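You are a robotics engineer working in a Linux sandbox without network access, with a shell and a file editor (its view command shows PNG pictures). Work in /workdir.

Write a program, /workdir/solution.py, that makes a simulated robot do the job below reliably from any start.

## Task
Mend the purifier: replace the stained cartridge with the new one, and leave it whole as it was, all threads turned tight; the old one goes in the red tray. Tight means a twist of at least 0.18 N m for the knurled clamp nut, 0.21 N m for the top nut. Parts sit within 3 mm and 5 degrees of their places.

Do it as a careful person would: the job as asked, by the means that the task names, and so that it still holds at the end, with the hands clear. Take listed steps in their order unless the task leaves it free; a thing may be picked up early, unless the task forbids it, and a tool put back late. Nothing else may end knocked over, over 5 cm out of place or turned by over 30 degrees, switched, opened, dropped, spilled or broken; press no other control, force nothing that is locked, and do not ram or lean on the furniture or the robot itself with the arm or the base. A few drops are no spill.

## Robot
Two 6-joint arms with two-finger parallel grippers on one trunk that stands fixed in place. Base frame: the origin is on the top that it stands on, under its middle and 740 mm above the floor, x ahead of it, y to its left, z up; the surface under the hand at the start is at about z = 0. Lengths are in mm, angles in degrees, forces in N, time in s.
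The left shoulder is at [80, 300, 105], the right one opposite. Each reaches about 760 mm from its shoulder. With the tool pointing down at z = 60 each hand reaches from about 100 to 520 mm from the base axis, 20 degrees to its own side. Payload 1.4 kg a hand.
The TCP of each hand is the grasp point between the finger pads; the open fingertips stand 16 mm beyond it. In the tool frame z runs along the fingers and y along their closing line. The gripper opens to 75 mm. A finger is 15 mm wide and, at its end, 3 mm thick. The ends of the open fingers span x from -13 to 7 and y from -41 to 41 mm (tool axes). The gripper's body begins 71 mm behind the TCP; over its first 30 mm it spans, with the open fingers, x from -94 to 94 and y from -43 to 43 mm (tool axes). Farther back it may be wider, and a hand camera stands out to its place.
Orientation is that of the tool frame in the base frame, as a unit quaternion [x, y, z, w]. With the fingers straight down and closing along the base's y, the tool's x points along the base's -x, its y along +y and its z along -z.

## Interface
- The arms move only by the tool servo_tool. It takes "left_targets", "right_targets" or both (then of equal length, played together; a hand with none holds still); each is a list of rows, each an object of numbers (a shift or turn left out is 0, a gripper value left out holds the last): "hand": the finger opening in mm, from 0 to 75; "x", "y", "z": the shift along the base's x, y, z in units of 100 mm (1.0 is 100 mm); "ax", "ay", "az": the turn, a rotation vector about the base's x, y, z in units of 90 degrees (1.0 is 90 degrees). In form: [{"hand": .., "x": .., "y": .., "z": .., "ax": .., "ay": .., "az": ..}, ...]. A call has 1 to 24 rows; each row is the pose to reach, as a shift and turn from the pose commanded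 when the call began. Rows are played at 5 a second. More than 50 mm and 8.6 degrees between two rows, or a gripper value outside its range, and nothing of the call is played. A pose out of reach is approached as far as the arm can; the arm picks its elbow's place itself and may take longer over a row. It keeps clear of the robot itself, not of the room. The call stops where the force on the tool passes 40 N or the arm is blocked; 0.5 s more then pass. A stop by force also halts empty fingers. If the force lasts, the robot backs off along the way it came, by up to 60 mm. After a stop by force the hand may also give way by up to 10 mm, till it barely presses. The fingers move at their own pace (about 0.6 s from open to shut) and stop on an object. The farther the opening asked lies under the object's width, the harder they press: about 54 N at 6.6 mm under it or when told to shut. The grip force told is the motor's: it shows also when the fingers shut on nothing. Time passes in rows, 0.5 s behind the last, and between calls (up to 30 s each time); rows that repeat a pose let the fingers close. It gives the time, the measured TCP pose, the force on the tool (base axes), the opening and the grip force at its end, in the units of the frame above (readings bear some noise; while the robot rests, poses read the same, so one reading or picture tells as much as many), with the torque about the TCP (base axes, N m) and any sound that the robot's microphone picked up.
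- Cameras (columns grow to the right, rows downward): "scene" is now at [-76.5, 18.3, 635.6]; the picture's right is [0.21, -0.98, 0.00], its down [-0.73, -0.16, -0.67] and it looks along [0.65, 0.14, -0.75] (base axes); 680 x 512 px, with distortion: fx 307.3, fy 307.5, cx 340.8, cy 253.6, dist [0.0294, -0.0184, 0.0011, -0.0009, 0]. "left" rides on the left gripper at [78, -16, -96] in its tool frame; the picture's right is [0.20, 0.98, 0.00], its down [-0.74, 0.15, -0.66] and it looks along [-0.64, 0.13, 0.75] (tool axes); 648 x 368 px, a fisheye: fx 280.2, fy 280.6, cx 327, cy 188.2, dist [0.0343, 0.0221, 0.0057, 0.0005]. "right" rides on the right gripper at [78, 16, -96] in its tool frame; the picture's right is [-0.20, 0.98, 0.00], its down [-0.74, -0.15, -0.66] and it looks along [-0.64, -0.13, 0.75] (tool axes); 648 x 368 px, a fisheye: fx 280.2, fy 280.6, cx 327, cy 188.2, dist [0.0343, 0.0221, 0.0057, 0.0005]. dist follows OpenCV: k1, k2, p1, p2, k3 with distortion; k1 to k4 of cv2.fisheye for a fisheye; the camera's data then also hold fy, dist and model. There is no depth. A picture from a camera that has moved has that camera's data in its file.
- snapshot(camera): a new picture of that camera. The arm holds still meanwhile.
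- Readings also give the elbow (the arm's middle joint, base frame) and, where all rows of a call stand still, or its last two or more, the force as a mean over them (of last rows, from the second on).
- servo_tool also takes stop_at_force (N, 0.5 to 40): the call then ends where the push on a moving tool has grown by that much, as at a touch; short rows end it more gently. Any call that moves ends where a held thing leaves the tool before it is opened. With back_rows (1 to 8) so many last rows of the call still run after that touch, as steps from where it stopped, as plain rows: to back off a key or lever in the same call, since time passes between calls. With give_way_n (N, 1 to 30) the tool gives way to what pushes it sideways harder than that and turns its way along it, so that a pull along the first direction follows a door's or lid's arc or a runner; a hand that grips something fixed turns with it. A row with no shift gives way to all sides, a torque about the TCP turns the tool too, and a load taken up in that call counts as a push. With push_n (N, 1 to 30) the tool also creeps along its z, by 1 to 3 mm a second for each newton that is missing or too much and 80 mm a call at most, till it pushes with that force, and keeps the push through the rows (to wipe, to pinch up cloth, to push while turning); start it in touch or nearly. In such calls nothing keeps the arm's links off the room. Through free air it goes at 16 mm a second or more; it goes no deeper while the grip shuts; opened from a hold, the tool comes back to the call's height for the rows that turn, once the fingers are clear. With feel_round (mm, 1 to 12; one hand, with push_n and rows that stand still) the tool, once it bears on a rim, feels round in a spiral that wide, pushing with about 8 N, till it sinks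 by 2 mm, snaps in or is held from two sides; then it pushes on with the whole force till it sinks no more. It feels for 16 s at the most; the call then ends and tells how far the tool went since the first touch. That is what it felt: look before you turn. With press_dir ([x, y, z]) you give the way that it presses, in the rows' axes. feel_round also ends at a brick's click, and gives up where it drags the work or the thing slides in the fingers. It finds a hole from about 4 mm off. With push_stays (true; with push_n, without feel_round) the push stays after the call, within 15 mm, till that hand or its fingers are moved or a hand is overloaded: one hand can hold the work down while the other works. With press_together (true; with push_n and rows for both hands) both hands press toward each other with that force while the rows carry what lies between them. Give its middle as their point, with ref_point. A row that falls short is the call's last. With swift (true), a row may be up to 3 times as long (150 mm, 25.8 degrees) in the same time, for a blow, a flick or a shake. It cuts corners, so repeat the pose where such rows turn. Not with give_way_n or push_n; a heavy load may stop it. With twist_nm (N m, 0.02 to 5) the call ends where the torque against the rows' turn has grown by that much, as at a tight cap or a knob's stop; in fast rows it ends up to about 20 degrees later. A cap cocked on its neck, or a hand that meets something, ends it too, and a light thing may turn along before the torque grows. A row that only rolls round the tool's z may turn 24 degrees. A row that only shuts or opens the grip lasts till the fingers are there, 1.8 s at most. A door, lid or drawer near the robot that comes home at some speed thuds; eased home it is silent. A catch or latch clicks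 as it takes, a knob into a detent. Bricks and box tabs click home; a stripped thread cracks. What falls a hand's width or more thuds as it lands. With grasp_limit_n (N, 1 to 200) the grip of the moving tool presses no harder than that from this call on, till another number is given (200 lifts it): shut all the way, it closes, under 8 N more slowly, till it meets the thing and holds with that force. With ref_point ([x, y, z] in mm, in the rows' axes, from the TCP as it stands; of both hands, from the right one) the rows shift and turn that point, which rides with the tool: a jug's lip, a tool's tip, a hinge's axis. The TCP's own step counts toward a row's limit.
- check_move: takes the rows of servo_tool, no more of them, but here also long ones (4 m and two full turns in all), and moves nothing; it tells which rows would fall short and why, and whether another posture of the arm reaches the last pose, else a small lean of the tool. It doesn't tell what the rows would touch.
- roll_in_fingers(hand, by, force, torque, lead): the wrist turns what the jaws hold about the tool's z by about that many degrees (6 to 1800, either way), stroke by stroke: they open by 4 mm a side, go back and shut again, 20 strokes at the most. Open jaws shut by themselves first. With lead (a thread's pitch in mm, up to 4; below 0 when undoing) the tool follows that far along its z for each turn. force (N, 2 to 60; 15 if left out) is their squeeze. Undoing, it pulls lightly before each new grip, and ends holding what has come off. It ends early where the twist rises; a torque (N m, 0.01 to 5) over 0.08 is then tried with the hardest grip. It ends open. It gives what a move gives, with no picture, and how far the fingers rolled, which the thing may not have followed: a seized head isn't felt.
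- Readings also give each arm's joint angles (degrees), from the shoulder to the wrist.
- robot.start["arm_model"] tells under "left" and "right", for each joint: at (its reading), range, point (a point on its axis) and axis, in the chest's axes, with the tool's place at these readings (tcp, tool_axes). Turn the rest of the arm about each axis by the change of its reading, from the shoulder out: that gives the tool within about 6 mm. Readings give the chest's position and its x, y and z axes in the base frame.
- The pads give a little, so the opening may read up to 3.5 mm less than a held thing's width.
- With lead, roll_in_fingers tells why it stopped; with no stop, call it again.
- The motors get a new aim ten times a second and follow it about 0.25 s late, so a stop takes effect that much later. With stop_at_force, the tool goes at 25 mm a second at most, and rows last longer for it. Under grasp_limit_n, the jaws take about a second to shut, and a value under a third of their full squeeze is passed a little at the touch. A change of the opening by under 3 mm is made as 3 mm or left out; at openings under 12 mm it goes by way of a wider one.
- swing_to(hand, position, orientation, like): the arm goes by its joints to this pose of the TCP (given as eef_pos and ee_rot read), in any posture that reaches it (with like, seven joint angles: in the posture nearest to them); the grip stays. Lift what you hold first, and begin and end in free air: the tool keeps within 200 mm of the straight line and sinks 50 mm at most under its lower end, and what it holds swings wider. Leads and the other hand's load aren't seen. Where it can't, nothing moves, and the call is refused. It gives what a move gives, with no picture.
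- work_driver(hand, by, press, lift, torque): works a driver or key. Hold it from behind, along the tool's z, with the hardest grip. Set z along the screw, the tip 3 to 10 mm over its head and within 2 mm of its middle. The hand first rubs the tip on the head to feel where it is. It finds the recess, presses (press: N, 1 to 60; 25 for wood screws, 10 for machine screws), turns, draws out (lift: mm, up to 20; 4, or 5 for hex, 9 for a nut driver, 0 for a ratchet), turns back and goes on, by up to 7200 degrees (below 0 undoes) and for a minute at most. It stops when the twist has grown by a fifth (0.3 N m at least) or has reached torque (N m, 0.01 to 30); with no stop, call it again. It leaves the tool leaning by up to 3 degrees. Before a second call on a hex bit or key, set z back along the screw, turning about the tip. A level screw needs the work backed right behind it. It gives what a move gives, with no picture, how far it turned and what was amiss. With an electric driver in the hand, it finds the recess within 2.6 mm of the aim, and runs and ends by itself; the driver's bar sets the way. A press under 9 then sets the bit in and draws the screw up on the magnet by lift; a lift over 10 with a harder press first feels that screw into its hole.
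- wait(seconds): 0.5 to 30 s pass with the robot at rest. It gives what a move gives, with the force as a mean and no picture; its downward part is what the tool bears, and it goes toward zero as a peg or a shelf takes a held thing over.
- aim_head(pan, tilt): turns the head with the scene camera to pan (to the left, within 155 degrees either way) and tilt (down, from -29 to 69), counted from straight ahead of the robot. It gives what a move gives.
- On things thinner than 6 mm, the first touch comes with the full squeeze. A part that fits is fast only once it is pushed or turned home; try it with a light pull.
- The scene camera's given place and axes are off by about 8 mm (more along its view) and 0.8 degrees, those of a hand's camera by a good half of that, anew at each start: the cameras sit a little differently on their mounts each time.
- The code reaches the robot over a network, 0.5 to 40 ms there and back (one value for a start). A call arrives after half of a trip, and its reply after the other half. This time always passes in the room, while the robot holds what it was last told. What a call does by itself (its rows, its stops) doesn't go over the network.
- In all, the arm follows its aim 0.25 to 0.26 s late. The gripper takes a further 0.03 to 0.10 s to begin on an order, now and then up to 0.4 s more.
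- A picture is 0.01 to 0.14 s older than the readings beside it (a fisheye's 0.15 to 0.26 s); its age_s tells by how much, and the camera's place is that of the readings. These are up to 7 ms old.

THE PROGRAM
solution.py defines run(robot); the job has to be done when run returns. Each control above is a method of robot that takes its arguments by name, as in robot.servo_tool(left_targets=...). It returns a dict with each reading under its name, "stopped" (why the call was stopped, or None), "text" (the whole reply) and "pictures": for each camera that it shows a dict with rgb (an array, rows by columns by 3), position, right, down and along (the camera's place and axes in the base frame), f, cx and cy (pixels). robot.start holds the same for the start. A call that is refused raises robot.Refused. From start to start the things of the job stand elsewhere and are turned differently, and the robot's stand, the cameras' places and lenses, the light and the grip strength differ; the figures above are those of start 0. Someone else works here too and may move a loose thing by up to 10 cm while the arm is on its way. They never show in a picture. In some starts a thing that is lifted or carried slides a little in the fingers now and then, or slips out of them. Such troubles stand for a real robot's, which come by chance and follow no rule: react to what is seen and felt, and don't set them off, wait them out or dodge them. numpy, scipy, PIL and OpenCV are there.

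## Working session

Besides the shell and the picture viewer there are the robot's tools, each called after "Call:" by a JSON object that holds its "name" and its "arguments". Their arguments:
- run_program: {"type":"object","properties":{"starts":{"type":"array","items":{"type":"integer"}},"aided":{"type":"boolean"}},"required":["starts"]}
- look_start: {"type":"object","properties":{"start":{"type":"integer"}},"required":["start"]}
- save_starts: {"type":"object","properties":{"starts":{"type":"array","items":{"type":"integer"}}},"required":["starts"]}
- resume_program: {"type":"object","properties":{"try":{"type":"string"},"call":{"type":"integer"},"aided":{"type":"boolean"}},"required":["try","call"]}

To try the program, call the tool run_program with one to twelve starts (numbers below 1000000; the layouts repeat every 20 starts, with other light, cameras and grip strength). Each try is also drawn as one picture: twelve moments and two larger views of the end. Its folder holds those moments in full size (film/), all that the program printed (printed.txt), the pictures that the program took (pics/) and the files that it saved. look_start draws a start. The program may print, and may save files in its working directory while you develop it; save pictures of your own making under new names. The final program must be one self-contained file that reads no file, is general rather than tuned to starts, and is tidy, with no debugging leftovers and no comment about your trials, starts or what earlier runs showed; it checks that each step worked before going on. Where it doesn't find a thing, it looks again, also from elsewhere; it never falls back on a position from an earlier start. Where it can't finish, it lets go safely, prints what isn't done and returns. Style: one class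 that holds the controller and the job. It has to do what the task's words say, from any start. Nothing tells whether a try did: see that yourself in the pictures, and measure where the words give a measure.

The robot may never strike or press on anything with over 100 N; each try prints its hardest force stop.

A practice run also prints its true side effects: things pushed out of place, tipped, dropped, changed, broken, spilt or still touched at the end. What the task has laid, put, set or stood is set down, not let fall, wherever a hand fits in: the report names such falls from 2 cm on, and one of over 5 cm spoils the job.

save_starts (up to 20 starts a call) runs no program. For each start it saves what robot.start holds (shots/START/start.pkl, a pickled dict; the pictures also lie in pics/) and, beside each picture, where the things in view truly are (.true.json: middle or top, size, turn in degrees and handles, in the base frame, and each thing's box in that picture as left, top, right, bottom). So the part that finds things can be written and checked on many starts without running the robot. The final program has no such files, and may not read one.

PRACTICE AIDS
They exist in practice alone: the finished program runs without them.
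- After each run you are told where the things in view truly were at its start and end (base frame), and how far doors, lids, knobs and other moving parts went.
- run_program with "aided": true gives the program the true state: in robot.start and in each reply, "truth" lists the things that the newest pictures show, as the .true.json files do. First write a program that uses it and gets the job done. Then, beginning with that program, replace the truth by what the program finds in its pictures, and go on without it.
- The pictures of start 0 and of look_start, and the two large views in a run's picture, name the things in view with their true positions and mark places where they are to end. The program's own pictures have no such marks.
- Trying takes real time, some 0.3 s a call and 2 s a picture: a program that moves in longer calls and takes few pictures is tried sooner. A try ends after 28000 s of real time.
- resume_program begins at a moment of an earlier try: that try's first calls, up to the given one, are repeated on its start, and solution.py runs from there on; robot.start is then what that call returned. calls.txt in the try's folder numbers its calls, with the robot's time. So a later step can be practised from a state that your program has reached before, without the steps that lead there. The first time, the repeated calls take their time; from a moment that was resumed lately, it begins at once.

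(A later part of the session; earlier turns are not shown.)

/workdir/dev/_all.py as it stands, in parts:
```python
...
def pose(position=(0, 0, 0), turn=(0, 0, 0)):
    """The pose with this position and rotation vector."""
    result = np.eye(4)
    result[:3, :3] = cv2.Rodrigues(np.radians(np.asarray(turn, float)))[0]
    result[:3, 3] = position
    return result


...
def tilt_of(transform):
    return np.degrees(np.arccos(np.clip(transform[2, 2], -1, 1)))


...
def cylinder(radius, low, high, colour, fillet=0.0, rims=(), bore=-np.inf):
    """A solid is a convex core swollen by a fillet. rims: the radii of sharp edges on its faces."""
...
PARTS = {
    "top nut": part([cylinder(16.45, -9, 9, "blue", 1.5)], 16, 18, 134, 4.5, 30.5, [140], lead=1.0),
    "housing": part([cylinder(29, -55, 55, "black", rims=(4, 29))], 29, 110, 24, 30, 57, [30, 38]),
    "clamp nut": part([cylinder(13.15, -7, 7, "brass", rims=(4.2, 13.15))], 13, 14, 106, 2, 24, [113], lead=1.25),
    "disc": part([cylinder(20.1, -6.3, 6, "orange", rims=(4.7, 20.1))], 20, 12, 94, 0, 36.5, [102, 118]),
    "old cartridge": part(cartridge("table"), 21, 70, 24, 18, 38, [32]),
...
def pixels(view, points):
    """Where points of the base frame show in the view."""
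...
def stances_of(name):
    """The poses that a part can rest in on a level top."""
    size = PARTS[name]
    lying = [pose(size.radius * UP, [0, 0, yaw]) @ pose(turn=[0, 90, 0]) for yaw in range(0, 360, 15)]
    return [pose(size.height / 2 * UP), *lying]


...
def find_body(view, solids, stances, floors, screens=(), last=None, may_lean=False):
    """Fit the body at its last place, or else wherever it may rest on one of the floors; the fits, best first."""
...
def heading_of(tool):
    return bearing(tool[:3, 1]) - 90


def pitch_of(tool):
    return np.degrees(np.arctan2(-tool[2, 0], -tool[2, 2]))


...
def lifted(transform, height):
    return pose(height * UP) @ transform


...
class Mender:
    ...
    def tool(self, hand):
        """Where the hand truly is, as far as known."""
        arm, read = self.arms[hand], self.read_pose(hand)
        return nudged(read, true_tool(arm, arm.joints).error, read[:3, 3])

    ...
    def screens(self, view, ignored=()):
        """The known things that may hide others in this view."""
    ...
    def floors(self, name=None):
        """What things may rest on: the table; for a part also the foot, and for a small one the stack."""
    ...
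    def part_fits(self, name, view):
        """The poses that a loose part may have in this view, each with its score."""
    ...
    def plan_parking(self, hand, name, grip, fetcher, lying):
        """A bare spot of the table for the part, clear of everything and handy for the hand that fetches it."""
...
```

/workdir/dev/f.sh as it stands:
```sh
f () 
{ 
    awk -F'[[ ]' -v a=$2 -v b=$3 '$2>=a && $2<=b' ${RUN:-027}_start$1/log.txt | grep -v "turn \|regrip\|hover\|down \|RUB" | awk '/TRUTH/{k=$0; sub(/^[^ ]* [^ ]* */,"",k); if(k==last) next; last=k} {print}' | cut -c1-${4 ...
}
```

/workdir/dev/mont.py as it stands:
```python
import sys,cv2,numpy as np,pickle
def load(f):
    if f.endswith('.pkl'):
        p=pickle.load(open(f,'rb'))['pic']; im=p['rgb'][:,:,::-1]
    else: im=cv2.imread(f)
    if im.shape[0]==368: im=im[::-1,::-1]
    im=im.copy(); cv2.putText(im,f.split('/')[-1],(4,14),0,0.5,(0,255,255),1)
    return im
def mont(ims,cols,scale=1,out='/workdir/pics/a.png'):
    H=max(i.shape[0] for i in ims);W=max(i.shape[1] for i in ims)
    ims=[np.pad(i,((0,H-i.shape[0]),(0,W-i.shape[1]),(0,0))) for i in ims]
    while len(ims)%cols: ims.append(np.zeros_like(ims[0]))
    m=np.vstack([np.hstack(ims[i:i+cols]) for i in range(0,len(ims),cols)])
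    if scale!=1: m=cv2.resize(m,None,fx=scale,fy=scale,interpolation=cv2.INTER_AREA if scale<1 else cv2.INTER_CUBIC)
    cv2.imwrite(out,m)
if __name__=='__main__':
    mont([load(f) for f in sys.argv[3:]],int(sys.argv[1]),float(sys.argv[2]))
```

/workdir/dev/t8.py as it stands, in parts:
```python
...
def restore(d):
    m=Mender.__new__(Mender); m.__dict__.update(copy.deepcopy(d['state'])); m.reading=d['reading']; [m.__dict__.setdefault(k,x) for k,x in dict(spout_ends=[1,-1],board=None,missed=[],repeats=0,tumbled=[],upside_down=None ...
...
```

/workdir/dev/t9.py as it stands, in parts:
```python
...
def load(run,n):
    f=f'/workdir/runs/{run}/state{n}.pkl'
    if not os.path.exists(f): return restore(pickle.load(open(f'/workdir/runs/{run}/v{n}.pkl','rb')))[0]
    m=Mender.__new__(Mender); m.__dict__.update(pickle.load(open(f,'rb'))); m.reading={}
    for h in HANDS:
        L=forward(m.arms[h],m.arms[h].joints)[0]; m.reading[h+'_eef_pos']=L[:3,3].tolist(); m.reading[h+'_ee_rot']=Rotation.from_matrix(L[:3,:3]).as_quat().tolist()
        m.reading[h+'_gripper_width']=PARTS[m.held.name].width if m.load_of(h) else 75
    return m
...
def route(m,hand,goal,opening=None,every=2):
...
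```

```bash
cd /workdir/runs; grep -n "SETBACK\|INDUCED" 028_start77/log.txt | cut -c1-150; n=$(grep -n "SETBACK.*clamp nut" 028_start77/log.txt | head -1 | cut -d: -f1); sed -n "$((n-3)),$((n+28))p" 028_start77/log.txt | grep -v TRUTH | cut -c1-190
```

```text
68:[110 t201] INDUCED housing [354.2 163.3 145.7]
69:[110 t201] SETBACK RuntimeError('the housing slipped out of the fingers') ['step:1806', 'pull_off:1663', 'slide:853', 'play:1961', 'check_hold:849'
83:[118 t208] SETBACK RuntimeError('the purifier was not where it was expected') ['step:1806', 'pull_off:1657', 'grip_on_rod:1598', 'seek_purifier:119
140:[178 t334] INDUCED clamp nut [357.5 164.  203. ]
141:[178 t334] SETBACK RuntimeError('the clamp nut slipped out of the fingers') ['step:1800', 'park:1499', 'travel:1923', 'travel:960', 'play:1961', '
187:[230 t409] INDUCED old cartridge [353.7 158.  137.7]
188:[230 t409] SETBACK RuntimeError('the old cartridge slipped out of the fingers') ['step:1804', 'pull_off:1663', 'slide:853', 'play:1961', 'check_ho
198:[240 t420] SETBACK RuntimeError('the purifier was not where it was expected') ['step:1804', 'pull_off:1657', 'grip_on_rod:1598', 'seek_purifier:11
228:[277 t474] INDUCED new cartridge [189.6 -28.5 132.3]
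229:[277 t474] SETBACK RuntimeError('the new cartridge slipped out of the fingers') ['step:1810', 'put_on:1743', 'bring_over_rod:1685', 'travel:1923',
[177 t332]   grip clamp nut S0.92 [ 1.   0.4 -1.7] [-0.2  0.5  0.1] s0.92 n56 w 23.2
[177 t332] checkpoint stack ['disc'] held clamp nut fitted 0 wall 1740
[178 t334] INDUCED clamp nut [357.5 164.  203. ]
[178 t334] SETBACK RuntimeError('the clamp nut slipped out of the fingers') ['step:1800', 'park:1499', 'travel:1923', 'travel:960', 'play:1961', 'check_hold:849']
[178 t334] checkpoint stack ['disc'] held None fitted 0 wall 1746
[180 t336]   sight left 141 [-0.2 -0.3  0.6] [-0.  -0.1 -0. ] s0.68 n141 drift [0.5 0.8] 0.4
[180 t336]   on rod clamp nut True 5.51 s0.55 n41
[180 t336] checkpoint stack ['clamp nut'] held None fitted 0 wall 1752
[181 t338]   travel left [352.7 167.  172.1] hd -25 pitch 20 miss [ 0.8 -0.5 -0.6] w 48.1
[182 t338]   sight left 215 [ 0.3  0.3 -0.1] [-0.  -0.1  0. ] s0.70 n215 drift [-0.3 -0.2] -0.0
[182 t338]   on rod clamp nut True 6.25 s0.72 n56
[184 t340]   sight left 296 [ 0.7  0.4 -1. ] [0.1 0.1 0.2] s0.70 n296 drift [-0.4 -0.2] -0.2
[185 t342]   before shut clamp nut [  0.1   0.4 124.2] hd -24.3 F [0.6, 0.2, -0.1] T [0.03, -0.01, 0.03] w 48.1
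[186 t343]   shut True [  1.2  -0.4 112.3] hd -24.3 F [1.1, -1.4, -0.3] T [0.0, 0.03, 0.01] w 23.5
[187 t344]   turn 77 h112.5 (1,) None [ -2.8  -4.  112.5] hd 52.8 F [-1.8, -0.1, -0.4] T [-0.2, -0.24, -0.49] w 23.2
[188 t347]   regrip [ -1.8   0.6 112.2] hd -104.4 F [-0.6, -0.2, 0.0] T [-0.01, -0.02, -0.01] w 23.5
[189 t350]   turn 236 h113.1 (8,) None [-10.8 -14.  119.3] hd 54.3 F [-3.1, -2.5, -1.5] T [0.0, 0.0, 0.01] w 23.2
[192 t354]   grip clamp nut S1.00 [11.7 -0.1  0.2] [ 0.2  0.3 -0.1] s1.00 n58 w 23.2
[192 t354] checkpoint stack ['disc'] held clamp nut fitted 0 wall 1865
[193 t359]   travel left [290.3  12.2  51.8] hd -51 pitch 20 miss [ 0.8  2.  -1.5] w 23.2
[194 t359]   grip clamp nut S0.95 [ 0.3  0.1 -0. ] [-0.1 -1.4  0. ] s0.95 n55 w 23.2
[197 t363]   press 0.9 [ -55.6 -165.8    1. ] hd -51.5 F [0.1, 0.7, 2.2] T [-0.06, 0.05, -0.01] w 23.2
[199 t366] checkpoint stack ['disc'] held None fitted 0 wall 1913
[201 t370]   travel left [352.1 166.5 172.1] hd -25 pitch 20 miss [-0.7 -0.  -0. ] w 62.1
[202 t370]   sight left 186 [1.9 3.8 1. ] [ 0.1 -0.1  0. ] s0.62 n186 drift [-1.9 -3.8] 0.1
```

```bash
export RUN=028; source /workdir/dev/f.sh; cd /workdir/runs; grep -n "INDUCED\|SETBACK\|  ! " 028_start73/log.txt | cut -c1-260 | head -14; f 73 14 30 170 | head -24
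```

```text
19:[43 t59]   ! servo_tool None {'right hand out of reach, approached as far as the arm can': 'row 3 (row 3: the arm would meet the other arm; short by 10.0 mm and 0.0 degrees)'}
20:[44 t64]   ! servo_tool None {'right hand out of reach, approached as far as the arm can': 'row 23 (row 23: joint 4 at its end (1 is at the shoulder); short by 10.0 mm and 4.0 degrees)'}
21:[46 t67]   ! servo_tool None {'right hand out of reach, approached as far as the arm can': "row 5 (row 5: the arm would meet the robot's body; short by 22.0 mm and 5.0 degrees)"}
22:[47 t68]   ! servo_tool None {'right hand out of reach, approached as far as the arm can': "row 1 (row 1: the arm would meet the robot's body; short by 24.0 mm and 5.0 degrees)"}
23:[48 t69]   ! servo_tool None {'right hand out of reach, approached as far as the arm can': "row 1 (row 1: the arm would meet the robot's body; short by 22.0 mm and 4.0 degrees)"}
24:[48 t69] SETBACK RuntimeError('the right hand fell short') ['step:1802', 'stand_up:1539', 'park:1499', 'travel:1923', 'travel:964']
37:[69 t104] SETBACK RuntimeError('the purifier was not where it was expected') ['step:1806', 'pull_off:1657', 'grip_on_rod:1598', 'seek_purifier:1195']
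81:[116 t200] INDUCED top nut [ 200.  -139.6  211.2]
82:[116 t200] SETBACK RuntimeError('the top nut slipped out of the fingers') ['step:1800', 'park:1499', 'travel:1923', 'travel:960', 'play:1961', 'check_hold:849']
254:[305 t507] INDUCED disc [ 412.3 -173.7   83.8]
255:[305 t507] SETBACK RuntimeError('the disc slipped out of the fingers') ['step:1810', 'put_on:1743', 'bring_over_rod:1685', 'travel:1923', 'travel:960', 'play:1961', 'check_hold:849']
355:[399 t677]   ! servo_tool stopped in row 9 (right hand): the force on the tool passed its limit at 40 N (the readings are from after the stop); the commanded pose is now the measured one {}
360:[403 t692]   ! servo_tool stopped in row 7 (right hand): the torque grew by the amount asked; the commanded pose is now the measured one {}
363:[405 t695]   ! servo_tool stopped in row 3 (right hand): the torque grew by the amount asked; the commanded pose is now the measured one {}
[22 t18]   spot new cartridge True [372.  192.1  23. ] [-1. -0.  0.] ['0.85/0.77', '0.85/0.77', '0.20/0.38']
[22 t18]   spot tray True [ 273.  -262.6    0. ] ['0.94/0.98', '0.94/0.98', '0.94/0.98']
[24 t25]   travel left [209.8  59.9 196. ] hd -58 pitch 21 miss [ 0.4 -1.4 -0.1] w 60.1
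[25 t25]   sight left 240 [-1.5 -7.1  4.8] [-2.4 -2.  -3. ] s0.95 n240 drift [0. 0.] 0.0
[26 t28]   travel left [268.4 336.9 196.3] hd 10 pitch 16 miss [ 0.4 -1.1  0.6] w 74.9
[27 t31]   travel right [ 199.3 -125.4  196.3] hd 51 pitch 17 miss [-1.1 -0.4  0.8] w 60.1
[28 t31]   sight right 215 [5.9 3.3 3. ] [-0.1 -1.9  1.1] s0.81 n215 drift [0. 0.] 0.0
[29 t34]   travel right [ 268.4 -336.5  196.3] hd -10 pitch 16 miss [ 0.3 -1.1  0.7] w 74.9
[29 t34] checkpoint stack ['top nut'] held None fitted 0 wall 136
```

```bash
export RUN=028; source /workdir/dev/f.sh; cd /workdir/runs; f 73 30 70 170 | cut -c1-170; awk -F'[[ ]' '$2>=394 && $2<=480' 028_start73/log.txt | grep -v TRUTH| cut -c1-170 | head -70
```

```text
[33 t45]   travel right [351.6 191.2  81.4] hd -178 pitch -40 miss [ 0.3 -0.5 -0.5] w 64.0
[34 t45]   spot new cartridge True [376.3 189.   28.1] [-1. -0.  0.] ['1.00/0.96']
[38 t49]   spot new cartridge True [376.7 189.2  25.6] [-1. -0.  0.] ['1.00/0.75']
[39 t51]   before shut new cartridge [ 89.7 225.2  27.7] hd -177.5 F [-0.4, -0.1, 0.7] T [-0.04, 0.0, -0.01] w 64.0
[40 t52]   shut True [106.4 226.6  -9.5] hd -177.5 F [0.0, 0.2, 0.9] T [0.06, 0.18, 0.02] w 37.8
[42 t54]   grip new cartridge S0.78 [-0.9  0.1 -0.4] [-0.2 -0.6  0.3] s0.74 n124 w 37.8
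[43 t59]   ! servo_tool None {'right hand out of reach, approached as far as the arm can': 'row 3 (row 3: the arm would meet the other arm; short by 10.0 mm and 0.0 degre
[44 t64]   ! servo_tool None {'right hand out of reach, approached as far as the arm can': 'row 23 (row 23: joint 4 at its end (1 is at the shoulder); short by 10.0 mm an
[46 t67]   ! servo_tool None {'right hand out of reach, approached as far as the arm can': "row 5 (row 5: the arm would meet the robot's body; short by 22.0 mm and 5.0 de
[47 t68]   ! servo_tool None {'right hand out of reach, approached as far as the arm can': "row 1 (row 1: the arm would meet the robot's body; short by 24.0 mm and 5.0 de
[48 t69]   ! servo_tool None {'right hand out of reach, approached as far as the arm can': "row 1 (row 1: the arm would meet the robot's body; short by 22.0 mm and 4.0 de
[48 t69] SETBACK RuntimeError('the right hand fell short') ['step:1802', 'stand_up:1539', 'park:1499', 'travel:1923', 'travel:964']
[48 t69] checkpoint stack ['top nut'] held new cartridge fitted 0 wall 315
[52 t79]   travel right [ 311.9 -457.6  106.3] hd -17 pitch 49 miss [-0.2 -0.3 -1.2] w 37.8
[53 t79]   grip new cartridge S0.65 [ 8.7 -1.3 -0.4] [ 0.7 -9.  -0.8] s0.17 n32 w 37.8
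[54 t82]   travel right [ 367.9 -433.8  109.2] hd -23 pitch 40 miss [-1.9  0.7  2.2] w 37.8
[55 t82]   grip new cartridge S0.62 [-1.5  0.3  1.3] [ 0.1  1.6 -0. ] s0.33 n54 w 37.8
[59 t88]   press 1.9 [ 111.4 -403.7    2. ] hd -23.7 F [-0.6, -0.6, 0.1] T [0.01, 0.07, 0.01] w 37.8
[61 t91] checkpoint stack ['top nut'] held None fitted 0 wall 446
[63 t96]   travel right [267.7 -39.7 180.1] hd 52 pitch 20 miss [-1.1  0.3  1.4] w 53.8
[64 t96]   sight right 0 [0. 0. 0.] [ 0. -0.  0.] s0.02 n5 drift [0. 0.] 0.0
[66 t101]   travel right [ 268.4 -336.5  196.3] hd -10 pitch 16 miss [-0.5  0.6  0.3] w 74.9
[68 t104]   travel right [ 204.7 -145.3  196.3] hd 47 pitch 16 miss [ 2.  -1.3 -1.4] w 74.9
[69 t104]   sight right 146 [ 0.   0.1 -0.9] [-0.2  0.  -0. ] s0.81 n146 drift [ 0.5 -0.3] 0.7
[69 t104] SETBACK RuntimeError('the purifier was not where it was expected') ['step:1806', 'pull_off:1657', 'grip_on_rod:1598', 'seek_purifier:1195']
[69 t104] checkpoint stack ['top nut'] held None fitted 0 wall 493
[70 t106]   travel right [ 192.5 -159.1  180.1] hd 47 pitch 20 miss [0.3 0.2 1. ] w 53.8
[394 t658]   regrip [  1.4   0.5 104.7] hd -234.4 F [-0.7, 0.3, -0.3] T [-0.02, -0.08, -0.05] w 23.0
[395 t663]   turn -1896 h104.5 (-3, 5) None [ -1.6  -0.8 104.3] hd 16.3 F [0.1, -1.8, 3.2] T [0.02, 0.23, 0.02] w 23.0
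[396 t666]   regrip [  1.5   0.3 104.7] hd -234.5 F [-1.3, -1.0, -0.6] T [0.17, -0.3, -0.05] w 25.0
[397 t672]   turn -2005 h104.5 (-3, 5) None [ -1.4  -1.4 104.2] hd 16.6 F [-0.7, 0.1, 3.3] T [-0.27, -0.01, 0.04] w 25.0
[398 t675]   regrip [  1.    0.6 104.7] hd -234.1 F [0.0, -0.3, -0.2] T [-0.04, -0.05, 0.01] w 23.4
[399 t677]   ! servo_tool stopped in row 9 (right hand): the force on the tool passed its limit at 40 N (the readings are from after the stop); the commanded pose is now 
[399 t677]   turn -2043 h104.5 (-3, 5) stopped in row 9 (right hand): the force on the tool passed its limit at 40 N (the readings are from after the stop); the commanded
[400 t680]   regrip [  2.3  -0.8 104.5] hd -234.0 F [-1.1, 0.5, -0.2] T [-0.03, -0.09, -0.03] w 23.4
[401 t687]   turn -2151 h104.5 (-3, 5) None [ -1.9  -1.6 103.9] hd 17.9 F [0.0, -0.3, 5.1] T [-0.26, 0.13, 0.24] w 23.4
[402 t690]   regrip [  2.9  -1.6 104.3] hd -234.5 F [0.5, -0.1, 0.5] T [-0.12, 0.08, -0.02] w 24.6
[403 t692]   ! servo_tool stopped in row 7 (right hand): the torque grew by the amount asked; the commanded pose is now the measured one {}
[403 t692]   turn -2178 h104.5 (-3, 5) stopped in row 7 (right hand): the torque grew by the amount asked; the commanded pose is now the measured one [  1.9  -4.4 104.2] 
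[404 t694]   regrip [  2.5  -0.9 104.4] hd -233.9 F [-0.7, -0.2, -0.1] T [0.08, -0.35, 0.02] w 25.0
[405 t695]   ! servo_tool stopped in row 3 (right hand): the torque grew by the amount asked; the commanded pose is now the measured one {}
[405 t695]   turn -2181 h104.5 (-3, 5) stopped in row 3 (right hand): the torque grew by the amount asked; the commanded pose is now the measured one [  2.9  -1.  104.4] 
[408 t698]   sight right 236 [ 0.2 -0.4 -0.4] [-0.2  0.3  0. ] s0.64 n236 drift [-0.4  0.7] 0.1
[408 t698]   on rod clamp nut True -0.06 s0.79 n63
[408 t698] checkpoint stack ['clamp nut'] held None fitted 3 wall 3692
[409 t700]   ! servo_tool None {'right hand out of reach, approached as far as the arm can': 'row 1 (row 1: joint 4 at its end (1 is at the shoulder); short by 6.0 mm and
[412 t708]   travel right [ 237.6 -477.1  148.7] hd -60 pitch 32 miss [-0.4 -1.4  2.3] w 74.9
[413 t708]   spot housing True [ 237.3 -481.    55.7] [0. 0. 1.] ['0.82/0.75', '0.42/0.24', '0.41/0.28']
[416 t712]   spot housing True [ 238.  -480.1   56.3] [0. 0. 1.] ['1.00/0.78']
[419 t715]   before shut housing [  47.2 -315.3   81.5] hd -60.3 F [-1.1, 1.3, -0.6] T [-0.02, 0.0, 0.02] w 74.9
[420 t717]   shut True [  46.9 -314.8    1.2] hd -60.3 F [-1.1, 0.3, -0.1] T [0.01, 0.03, 0.02] w 56.2
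[422 t719]   grip housing S0.71 [ 1.8 -0.2 -0. ] [ 0.6 -0.4 -0.2] s0.08 n11 w 56.2
[424 t729]   travel right [ 184.8 -166.1  243.2] hd 17 pitch 32 miss [-0.4 -1.8  2.2] w 56.2
[425 t729]   grip housing S0.79 [ 0.2 -0.3 -0.1] [-0.   0.2  0.1] s0.21 n29 w 56.2
[425 t729]   sight right 0 [0. 0. 0.] [ 0. -0.  0.] s0.62 n28 drift [0. 0.] -0.0
[426 t735]   travel right [ 204.1 -233.3  243.2] hd 16 pitch 32 miss [ 2.1 -1.4  0.3] w 56.2
[427 t735]   grip housing S0.76 [-0.1 -0.1  0. ] [ 0.   0.1 -0. ] s0.21 n30 w 56.2
[427 t735]   sight right 0 [0. 0. 0.] [ 0. -0. -0.] s0.81 n13 drift [0. 0.] -0.0
[429 t742]   travel right [ 294.6 -475.6  147.2] hd -37 pitch 32 miss [ 0.5  1.  -0.5] w 56.2
[430 t742]   grip housing S0.87 [-0.2  0.2  0.1] [-0.1 -0.3  0.2] s0.87 n173 w 56.2
[432 t745]   press 1.7 [ 110.9 -317.2    1.7] hd -36.9 F [-0.1, -0.7, 1.9] T [0.07, 0.1, 0.02] w 56.2
[435 t750]   travel right [ 268.4 -336.5  196.3] hd -10 pitch 16 miss [ 0.4  0.9 -1.2] w 74.9
[438 t755]   travel right [ 208.7 -149.3  196.3] hd 46 pitch 16 miss [-0.4  0.2  1.1] w 74.9
[439 t755]   sight right 164 [-0. -0.  0.] [0.1 0.1 0. ] s0.73 n164 drift [0.7 2.9] -0.6
[439 t755] SETBACK RuntimeError('the purifier was not where it was expected') ['step:1810', 'put_on:1743', 'bring_over_rod:1690', 'seek_purifier:1195']
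[439 t755] checkpoint stack ['clamp nut'] held None fitted 3 wall 3900
[441 t760]   travel right [ 268.4 -336.5  196.3] hd -10 pitch 16 miss [0.  0.2 0.5] w 74.9
[443 t761]   spot top nut True [155.2  43.7  11. ] [0. 0. 1.] ['0.85/1.00', '0.80/0.88', '0.80/0.65']
[443 t761]   spot old cartridge False   ['0.47/0.46', '0.46/0.45', '0.32/0.47']
[443 t761]   spot housing True [ 308.8 -490.7   56.7] [0. 0. 1.] ['1.00/0.87']
[443 t761]   spot tray True [ 284.6 -299.4    0. ] ['1.00/0.94']
[443 t761] checkpoint stack ['clamp nut'] held None fitted 3 wall 3918
[444 t768]   travel right [ 304.4 -490.9  149.4] hd 3 pitch 26 miss [-1.4 -1.8 -0.1] w 74.9
[445 t768]   spot housing True [ 302.4 -480.7   56.7] [0. 0. 1.] ['0.78/0.57', '0.76/0.56', '0.28/0.07']
[449 t774]   spot housing True [ 301.2 -482.    57.6] [0. 0. 1.] ['0.74/0.67', '0.74/0.68', '0.32/0.19']
[452 t778]   before shut housing [ 109.4 -316.8   81.7] hd 2.5 F [0.3, -0.5, 0.5] T [0.04, 0.02, -0.01] w 74.9
[453 t780]   shut True [ 109.1 -316.6    1.7] hd 2.2 F [-0.1, -0.9, -1.3] T [-0.02, -0.02, 0.04] w 57.3
[455 t782]   grip housing S0.80 [ 2.3 -0.5  0.2] [ 0.8  0.3 -0.3] s0.80 n165 w 57.3
[455 t782] SETBACK RuntimeError('the housing sits badly in the fingers') ['step:1810', 'put_on:1743', 'bring_over_rod:1679']
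[455 t782] checkpoint stack ['clamp nut'] held housing fitted 3 wall 3980
[457 t785]   travel right [ 373.8 -456.9  147.4] hd -27 pitch 26 miss [ 0.1 -0.2  0.7] w 57.3
[458 t785]   grip housing S0.87 [ 0.  -0.1 -0. ] [-0.1 -0.   0.1] s0.87 n175 w 57.3
[460 t788]   press 2.4 [ 189.6 -295.4    2.4] hd -26.6 F [1.1, 0.1, 3.2] T [0.01, 0.17, 0.01] w 57.3
[462 t791] checkpoint stack ['clamp nut'] held None fitted 3 wall 4021
[464 t794]   travel right [ 377.4 -458.5  150.5] hd -27 pitch 20 miss [ 1.3 -0.5  0.3] w 74.9
[465 t794]   spot housing False   ['0.77/0.54', '0.76/0.53', '0.31/0.11']
[466 t797]   travel right [ 268.4 -336.5  196.3] hd -10 pitch 16 miss [ 0.7 -1.2 -1.8] w 74.9
[467 t797]   spot housing True [ 387.6 -466.2   57.4] [0. 0. 1.] ['0.51/0.64', '0.29/0.13', '0.29/0.13']
[468 t797]   spot housing False   ['0.22/0.19', '0.17/0.16', '0.14/0.09']
[469 t797]   spot housing True [ 377.4 -457.9   58. ] [0. 0. 1.] ['1.00/0.97']
[471 t803]   travel right [ 374.  -456.2  151.1] hd -26 pitch 20 miss [ 0.5 -0.4 -0.3] w 74.9
[472 t803]   spot housing True [ 379.7 -461.2   57.6] [0. 0. 1.] ['0.79/0.57', '0.79/0.56', '0.37/0.15']
[475 t808]   spot housing True [ 379.  -460.3   58.2] [0. 0. 1.] ['0.83/0.64', '0.83/0.63', '0.28/0.12']
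[478 t813]   before shut housing [ 188.6 -296.    82.2] hd -26.5 F [-1.4, 0.7, 0.4] T [0.02, 0.02, 0.01] w 74.9
[479 t814]   shut True [ 188.2 -295.8    2.2] hd -26.5 F [-0.2, 0.2, -1.0] T [-0.02, -0.05, 0.0] w 56.9
[480 t817] INDUCED housing [ 379.2 -459.4  118.1]
[480 t817] SETBACK RuntimeError('the housing slipped out of the fingers') ['step:1810', 'put_on:1743', 'bring_over_rod:1676', 'pick_up:1551', 'take:1451', 'lift:860', 'sl
```

```bash
cd /workdir/runs; sed -n 42,49p 028_start73/calls.txt | cut -c1-330; cd ../dev; cat > /tmp/q.py <<'E'
import sys; sys.path.insert(0,'/workdir/dev')
from t9 import *
m=load('028_start73',42)
print(m.tool('right')[:3,3], m.tool('left')[:3,3], m.purifier[:3,3])
pl=m.plan_parking('right','new cartridge',m.held.grip,'right',False)
print(pl.tool[:3,3],heading_of(pl.tool),pitch_of(pl.tool))
route(m,'right',lifted(pl.tool,pl.place.rise),every=3)
E
python /tmp/q.py 2>&1 | cut -c1-200
```

```text
42 54.0 s snapshot
43 59.0 s servo_tool
44 64.2 s servo_tool
45 65.9 s servo_tool
46 67.4 s servo_tool
47 68.2 s servo_tool
48 68.9 s servo_tool
49 74.6 s servo_tool
[354.67 186.53  67.94] [268.47 336.54 196.58] [270.07 -36.7    0.  ]
[ 312.02 -457.62   55.35] -16.639458873005097 50.0
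0 [356. 190.  89.] hd -177 p -39 room [28.] elbow [133. -72. 253.] wrist [211. 167. 257.] [  72.   56.   47.   64.  126. -115.]
3 [355. 186. 148.] hd -177 p -39 room [18.] elbow [136. -64. 238.] wrist [210. 164. 317.] [  72.   60.   26.   81.  126. -115.]
6 [407. 136. 164.] hd -189 p -36 room [58.] elbow [161. -89. 260.] wrist [265. 127. 338.] [  64.   54.   31.   79.  122. -108.]
9 [450.  80. 178.] hd -202 p -32 room [38.] elbow [ 179. -118.  280.] wrist [311.  82. 358.] [  57.   48.   37.   77.  118. -101.]
12 [482.  19. 191.] hd -216 p -27 room [26.] elbow [ 190. -150.  299.] wrist [348.  31. 377.] [ 49.  43.  43.  74. 115. -94.]
15 [504. -43. 201.] hd -230 p -21 room [21.] elbow [ 194. -182.  316.] wrist [374. -23. 393.] [ 41.  37.  49.  72. 111. -87.]
18 [ 515. -105.  211.] hd -245 p -14 room [53.] elbow [ 190. -213.  331.] wrist [390. -80. 407.] [ 34.  31.  55.  69. 107. -80.]
21 [ 516. -166.  218.] hd -261 p -6 room [93.] elbow [ 179. -242.  344.] wrist [ 396. -136.  419.] [ 26.  25.  61.  67. 103. -74.]
24 [ 509. -222.  224.] hd 83 p 3 room [140.] elbow [ 163. -266.  354.] wrist [ 391. -190.  428.] [ 18.  20.  67.  65. 100. -67.]
27 [ 494. -274.  229.] hd 67 p 11 room [191.] elbow [ 141. -284.  361.] wrist [ 378. -240.  435.] [ 11.  14.  73.  62.  96. -60.]
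30 [ 473. -320.  232.] hd 51 p 20 room [198.] elbow [ 117. -297.  366.] wrist [ 358. -284.  440.] [  3.   8.  79.  60.  92. -53.]
33 [ 448. -359.  234.] hd 37 p 27 room [186.] elbow [  90. -302.  369.] wrist [ 331. -322.  441.] [ -5.   2.  85.  57.  88. -46.]
36 [ 420. -391.  234.] hd 23 p 34 room [179.] elbow [  63. -300.  368.] wrist [ 300. -353.  440.] [-12.  -4.  91.  55.  85. -40.]
39 [ 390. -417.  233.] hd 11 p 39 room [169.] elbow [  38. -292.  365.] wrist [ 266. -375.  436.] [-20.  -9.  97.  52.  81. -33.]
42 [ 360. -437.  231.] hd 0 p 44 room [141.] elbow [  17. -277.  360.] wrist [ 231. -390.  430.] [-28. -15. 103.  50.  77. -26.]
45 [ 331. -451.  228.] hd -10 p 48 room [115.] elbow [  -0. -257.  352.] wrist [ 197. -397.  421.] [-35. -21. 109.  47.  73. -19.]
48 [ 315. -460.  202.] hd -17 p 50 room [93.] elbow [ -10. -240.  344.] wrist [ 179. -401.  390.] [-41. -25. 118.  40.  71. -15.]
51 [ 315. -461.  129.] hd -17 p 50 room [48.] elbow [ -12. -238.  342.] wrist [ 178. -401.  318.] [-41. -26. 135.  24.  71. -15.]
```

```bash
export RUN=028; source /workdir/dev/f.sh; cd /workdir/runs; grep -n "INDUCED\|SETBACK\|  ! " 028_start72/log.txt | cut -c1-250 | head -12
```

```text
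18:[37 t53] INDUCED new cartridge [311.7 244.5  66. ]
19:[37 t53] SETBACK RuntimeError('the new cartridge slipped out of the fingers') ['step:1802', 'stand_up:1537', 'take:1451', 'lift:860', 'slide:853', 'play:1961', 'check_hold:849']
33:[54 t79] INDUCED new cartridge [316.3 184.4  39.4]
34:[54 t79] SETBACK RuntimeError('the new cartridge slipped out of the fingers') ['step:1802', 'stand_up:1539', 'park:1499', 'travel:1923', 'travel:960', 'play:1961', 'check_hold:849']
66:[92 t135] INDUCED new cartridge [227.1 510.4 118.1]
67:[92 t135] SETBACK RuntimeError('the new cartridge slipped out of the fingers') ['step:1802', 'stand_up:1539', 'park:1499', 'travel:1923', 'travel:960', 'play:1961', 'check_hold:849']
138:[170 t298]   ! servo_tool None {'heard': 'thud'}
139:[170 t298] INDUCED top nut [174.2   9.1 214.4]
140:[170 t298] SETBACK RuntimeError('the top nut slipped out of the fingers') ['step:1800', 'park:1499', 'travel:1923', 'travel:960', 'play:1961', 'check_hold:849']
380:[406 t712]   ! servo_tool stopped in row 12 (left hand): the torque grew by the amount asked; the commanded pose is now the measured one {}
383:[408 t717]   ! servo_tool stopped in row 6 (left hand): the torque grew by the amount asked; the commanded pose is now the measured one {}
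446:[463 t786]   ! servo_tool None {'left hand out of reach, approached as far as the arm can': "row 1 (row 1: the arm would meet the robot's body; short by 18.0 mm and 0.0 degrees)"}
```

```bash
cd /workdir/dev; cat T.py ed.py build.py; cat > n1.py <<'E'
"collect hand views with loose top nut / clamp nut / disc and truth"
from t8 import *
out=[]
for f in sorted(glob.glob('/workdir/runs/02[78]_start*/v*.pkl')):
    d=pickle.load(open(f,'rb')); s=d['state']
    for t in d['reading'].get('truth') or []:
        name={'top nut':'top nut','knurled clamp nut':'clamp nut','pressure disc':'disc'}.get(t['name'])
        if name and t['centre'][2]<45 and not(s['held'] and s['held'].name==name): out.append((f,d['camera'],name,t['centre'],t['tilt'],t['yaw'],float(norm(d['pose'][:3,3]-t['centre']))))
pickle.dump(out,open('/tmp/nuts.pkl','wb'))
import collections; print(collections.Counter((o[2],o[1]=='scene',45<o[4]<135,o[6]<260) for o in out))
E
python n1.py
```

```text
"offline helpers on top of the sources"
import sys,pickle,glob,json,os,time
src=''.join(open(f).read() for f in sorted(glob.glob('/workdir/src/[a-z]_*.py')))
exec(compile(src,'/workdir/dev/_all.py','exec')); open('/workdir/dev/_all.py','w').write(src)
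np.set_printoptions(precision=2, suppress=True, linewidth=170)
from mont import mont
_load=pickle.load
def _load_view(f):
    d=_load(f)
    if isinstance(d,dict) and 'pic' in d and d['pic']['rgb'].ndim<3: d['pic']['rgb']=cv2.imdecode(d['pic']['rgb'],1)
    return d
pickle.load=_load_view
def readpose(l,h):
    T=pose(l[h+'_eef_pos']); T[:3,:3]=Rotation.from_quat(l[h+'_ee_rot']).as_matrix(); return T
def overlay(view,items,S=2,box=None,flip=None):
    im=cv2.resize(np.clip(view.image[:,:,::-1],0,255).astype('uint8'),None,fx=S,fy=S,interpolation=cv2.INTER_CUBIC)
    for edges,T in items:
        for e in edges:
            q,n,w=match_edge(view,e,T,2); uv=pixels(view,moved(T,e.points)); ok=(w>.2)&(np.abs(np.sum((uv-q)*n,1))<1)
            for p,o in zip(uv,ok): cv2.circle(im,tuple(np.int32((p+.5)*S)),1,(0,255,0) if o else (255,0,255),-1)
    if box: im=im[box[1]*S:box[3]*S,box[0]*S:box[2]*S]
    return im[::-1,::-1].copy() if (view.lens.fisheye if flip is None else flip) else im
PAL=dict(table=(40,70,110),wood=(120,200,200),white=(255,255,255),black=(0,0,0),blue=(255,0,0),slate=(255,255,0),orange=(0,140,255),brass=(0,255,0),red=(0,0,255))
def classes(view):
    im=sum(view.colours[k][...,None]*np.array(PAL.get(k,(255,0,255))) for k in view.colours).astype('uint8')
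    return im[::-1,::-1].copy() if view.lens.fisheye else im
def sub(f,a,b,count=1):
    s=open(f).read(); assert s.count(a)>=1,(f,a); open(f,'w').write(s.replace(a,b,count))
def between(f,a,b,new):
    s=open(f).read(); i=s.index(a); j=s.index(b,i) if b else len(s); open(f,'w').write(s[:i]+new+s[j:])
A,B,C,D,E,F,G,H,I=['/workdir/src/'+n+'.py' for n in 'a_head b_things c_vision d_find e_arm f_class g_handle h_rod i_job'.split()]
X='/workdir/dev/dbg.py'
"build.py [experiment.py [state.pkl]] -> solution.py"
import sys,glob,base64,pickle
src=''.join(open(f).read() for f in sorted(glob.glob('/workdir/src/[a-z]_*.py')))
if len(sys.argv)>1:
    st=''
    if len(sys.argv)>2:
        d=pickle.load(open(sys.argv[2],'rb')); d=d.get('state',d); st=base64.b64encode(pickle.dumps(d)).decode()
    src+=open('/workdir/dev/dbg.py').read()+f'\nSTATE={st!r}\n'+open(sys.argv[1]).read()
compile(src,'solution.py','exec'); open('/workdir/solution.py','w').write(src); print(len(src.splitlines()),'lines')
Counter({('top nut', False, False, False): 642, ('clamp nut', False, False, False): 192, ('top nut', False, False, True): 141, ('clamp nut', False, False, True): 120, ('top nut', False, True, False): 100, ('top nut', True, False, False): 99, ('disc', False, False, True): 82, ('disc', False, False, False): 76, ('top nut', False, True, True): 53, ('top nut', True, True, False): 33, ('disc', False, True, False): 29, ('clamp nut', True, False, False): 16, ('disc', False, True, True): 11, ('disc', True, False, False): 9, ('disc', True, True, False): 4, ('clamp nut', False, True, True): 2})
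```

```bash
cd /workdir/dev; nproc; cat > n2.py <<'E'
from t8 import *
import random,collections
from multiprocessing import Pool
rows=[o for o in pickle.load(open('/tmp/nuts.pkl','rb')) if o[2]=='top nut']
random.seed(1); groups=collections.defaultdict(list)
for o in rows: groups[(o[1]=='scene',45<o[4]<135,o[6]<260)].append(o)
pick=[o for g in groups.values() for o in random.sample(g,min(len(g),36))]
def work(o):
    d=pickle.load(open(o[0],'rb')); m,v=restore(d); m.loose.pop('top nut',None); res=[]
    if m.purifier is None: return None
    for rims in ((),(15,),(15.6,)):
        PARTS['top nut'].solids=[cylinder(16.45,-9,9,'blue',1.5,rims=rims)]
        f=[x for x in m.part_fits('top nut',v) if norm(x.pose[:2,3]-o[3][:2])<45]
        b=max(f,key=lambda x:x.score) if f else None
        res.append(None if b is None else (tilt_of(b.pose)>45,b.support,b.pose[2,3]-o[3][2],b.score))
    return res
if __name__=='__main__':
  with Pool(4) as p: R=p.map(work,pick)
  for key in sorted(groups):
    for k in range(3):
        r=[x[k] for o,x in zip(pick,R) if x and (o[1]=='scene',45<o[4]<135,o[6]<260)==key]; g=[x for x in r if x]
        print('scene,lying,near',key,k,'n',len(r),'found',len(g),'right',sum(x[0]==key[1] for x in g),'support',np.round(np.median([x[1] for x in g]),2),'dz',np.round(np.percentile([x[2] for x in g],[10,50,90]),1))
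E
OMP_NUM_THREADS=1 timeout 550 python n2.py
```

```text
2
scene,lying,near (False, False, False) 0 n 36 found 13 right 13 support 1.0 dz [0.5 0.8 1.6]
scene,lying,near (False, False, False) 1 n 36 found 13 right 13 support 0.88 dz [-0.3  0.3  1.7]
scene,lying,near (False, False, False) 2 n 36 found 13 right 13 support 0.97 dz [-0.9 -0.2  1.5]
scene,lying,near (False, False, True) 0 n 36 found 15 right 15 support 0.98 dz [-2.4  1.3  3.3]
scene,lying,near (False, False, True) 1 n 36 found 15 right 15 support 0.88 dz [-2.   0.9  3.3]
scene,lying,near (False, False, True) 2 n 36 found 15 right 15 support 0.89 dz [-2.4  1.1  2.9]
scene,lying,near (False, True, False) 0 n 36 found 24 right 0 support 0.8 dz [-3.3 -1.  -0. ]
scene,lying,near (False, True, False) 1 n 36 found 24 right 2 support 0.7 dz [-3.1  0.2  2.2]
scene,lying,near (False, True, False) 2 n 36 found 22 right 8 support 0.79 dz [-2.5 -0.9  1.5]
scene,lying,near (False, True, True) 0 n 36 found 19 right 3 support 0.71 dz [-3.8 -0.8  0.6]
scene,lying,near (False, True, True) 1 n 36 found 19 right 9 support 0.74 dz [-2.9 -0.2  1.9]
scene,lying,near (False, True, True) 2 n 36 found 19 right 9 support 0.76 dz [-3.1 -1.2  0.9]
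scene,lying,near (True, False, False) 0 n 36 found 36 right 36 support 1.0 dz [2. 2. 2.]
scene,lying,near (True, False, False) 1 n 36 found 36 right 36 support 0.85 dz [2. 2. 2.]
scene,lying,near (True, False, False) 2 n 36 found 36 right 36 support 0.9 dz [2. 2. 2.]
scene,lying,near (True, True, False) 0 n 33 found 33 right 6 support 0.75 dz [-5. -5.  2.]
scene,lying,near (True, True, False) 1 n 33 found 33 right 3 support 0.7 dz [-5.  -5.  -4.8]
scene,lying,near (True, True, False) 2 n 33 found 33 right 15 support 0.81 dz [-6.6 -5.   2. ]
```

```bash
cd /workdir/dev; cat > n3.py <<'E'
from t8 import *
import random,collections
rows=[o for o in pickle.load(open('/tmp/nuts.pkl','rb')) if o[2]=='top nut' and o[1]!='scene' and o[6]<230]
random.seed(2); PARTS['top nut'].solids=S=[cylinder(16.45,-9,9,'blue',1.5,rims=(15.6,))]
seen=collections.Counter(); ims=[]
random.shuffle(rows)
for o in sorted(rows,key=lambda o:45<o[4]<135):
    key=(o[0].split('/')[3],45<o[4]<135)
    if seen[key]>=(4 if key[1] else 1): continue
    d=pickle.load(open(o[0],'rb')); m,v=restore(d); m.loose.pop('top nut',None)
    f=[x for x in find_body(v,S,stances_of('top nut'),m.floors('top nut'),m.screens(v,['top nut']),None,True) if norm(x.pose[:2,3]-o[3][:2])<45]
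    if not f: continue
    seen[key]+=1
    print(key,o[0].split('/')[4],round(o[6]),o[3][2],' | '.join(f'{"L" if tilt_of(x.pose)>45 else "U"} {x.score:.2f} s{x.support:.2f} n{x.count} z{x.pose[2,3]:.1f}' for x in f))
    c=pixels(v,f[0].pose[:3,3][None])[0].astype(int); h=int(26*280/o[6]); x,y=np.clip(c,h,np.array(v.image.shape[1::-1])-h)
    ims.append(cv2.resize(np.clip(v.image[y-h:y+h,x-h:x+h,::-1],0,255).astype('uint8')[::-1,::-1],(130,130),interpolation=cv2.INTER_CUBIC))
while len(ims)%9: ims.append(0*ims[0])
cv2.imwrite('/workdir/pics/a.png',np.vstack([np.hstack(ims[i:i+9]) for i in range(0,len(ims),9)]))
E
OMP_NUM_THREADS=1 timeout 550 python n3.py
```

```text
('028_start77', False) v266.pkl 189 9.0 U 0.21 s1.00 n11 z9.0 | L 0.16 s0.09 n2 z17.9 | L 0.15 s0.08 n2 z17.9 | U 0.09 s0.03 n1 z10.9
('028_start72', False) v672.pkl 164 9.0 U 0.93 s0.92 n66 z5.6 | L 0.93 s0.65 n47 z5.4 | L 0.63 s0.35 n25 z12.3
('028_start79', False) v280.pkl 194 9.0 U 0.77 s0.97 n59 z8.2 | L 0.56 s0.42 n26 z13.3
('028_start70', False) v483.pkl 122 9.0 U 0.95 s0.85 n62 z12.7 | L 0.70 s0.39 n28 z11.7
('027_start67', False) v217.pkl 210 9.0 L 0.21 s0.89 n17 z15.3 | L 0.21 s0.79 n15 z17.5 | U 0.18 s0.76 n13 z11.0 | L 0.12 s0.10 n3 z17.3 | L 0.11 s0.03 n1 z18.1 | U 0.08 s0.04 n1 z10.6
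('028_start73', False) v687.pkl 158 9.0 U 0.94 s0.85 n62 z11.3 | L 0.79 s0.50 n36 z9.3
('028_start78', False) v447.pkl 143 9.0 U 0.92 s0.78 n56 z7.1 | L 0.53 s0.29 n21 z15.9
('028_start68', False) v467.pkl 146 9.0 U 0.94 s0.78 n56 z9.7 | L 0.73 s0.42 n30 z9.7
('028_start74', False) v161.pkl 173 9.0 U 0.93 s0.90 n66 z6.4 | L 0.92 s0.66 n47 z4.8 | L 0.71 s0.42 n31 z8.7
('028_start63', True) v504.pkl 135 16.0 L 0.96 s1.00 n71 z13.4 | L 0.96 s1.00 n70 z13.4 | L 0.86 s0.54 n39 z14.4 | L 0.85 s0.53 n38 z14.3 | U 0.68 s0.42 n30 z11.7
('028_start63', True) v607.pkl 164 16.0 L 0.95 s0.88 n63 z14.0 | U 0.93 s0.61 n44 z14.3
('028_start63', True) v460.pkl 147 16.0 L 0.94 s0.86 n62 z14.0 | L 0.94 s0.83 n59 z14.1 | U 0.62 s0.34 n25 z14.0
('028_start63', True) v611.pkl 148 16.0 L 0.94 s0.94 n67 z13.5 | L 0.94 s0.94 n67 z13.5 | L 0.82 s0.53 n38 z14.4 | L 0.79 s0.49 n35 z14.6 | U 0.67 s0.43 n31 z11.5
('027_start60', True) v437.pkl 226 16.0 L 0.89 s0.84 n49 z21.0 | L 0.89 s0.84 n48 z21.2 | U 0.88 s0.73 n38 z7.6 | U 0.71 s0.50 n26 z10.5
('027_start60', True) v439.pkl 173 16.0 U 0.80 s0.65 n42 z17.7 | L 0.80 s0.67 n48 z16.4 | L 0.80 s0.64 n46 z16.6 | L 0.71 s0.49 n35 z18.1 | L 0.70 s0.47 n34 z18.0 | U 0.58 s0.37 n26 z14.3
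('027_start60', True) v443.pkl 219 16.0 L 0.83 s0.61 n38 z18.9 | L 0.83 s0.60 n37 z19.0 | U 0.57 s0.31 n18 z9.8
```

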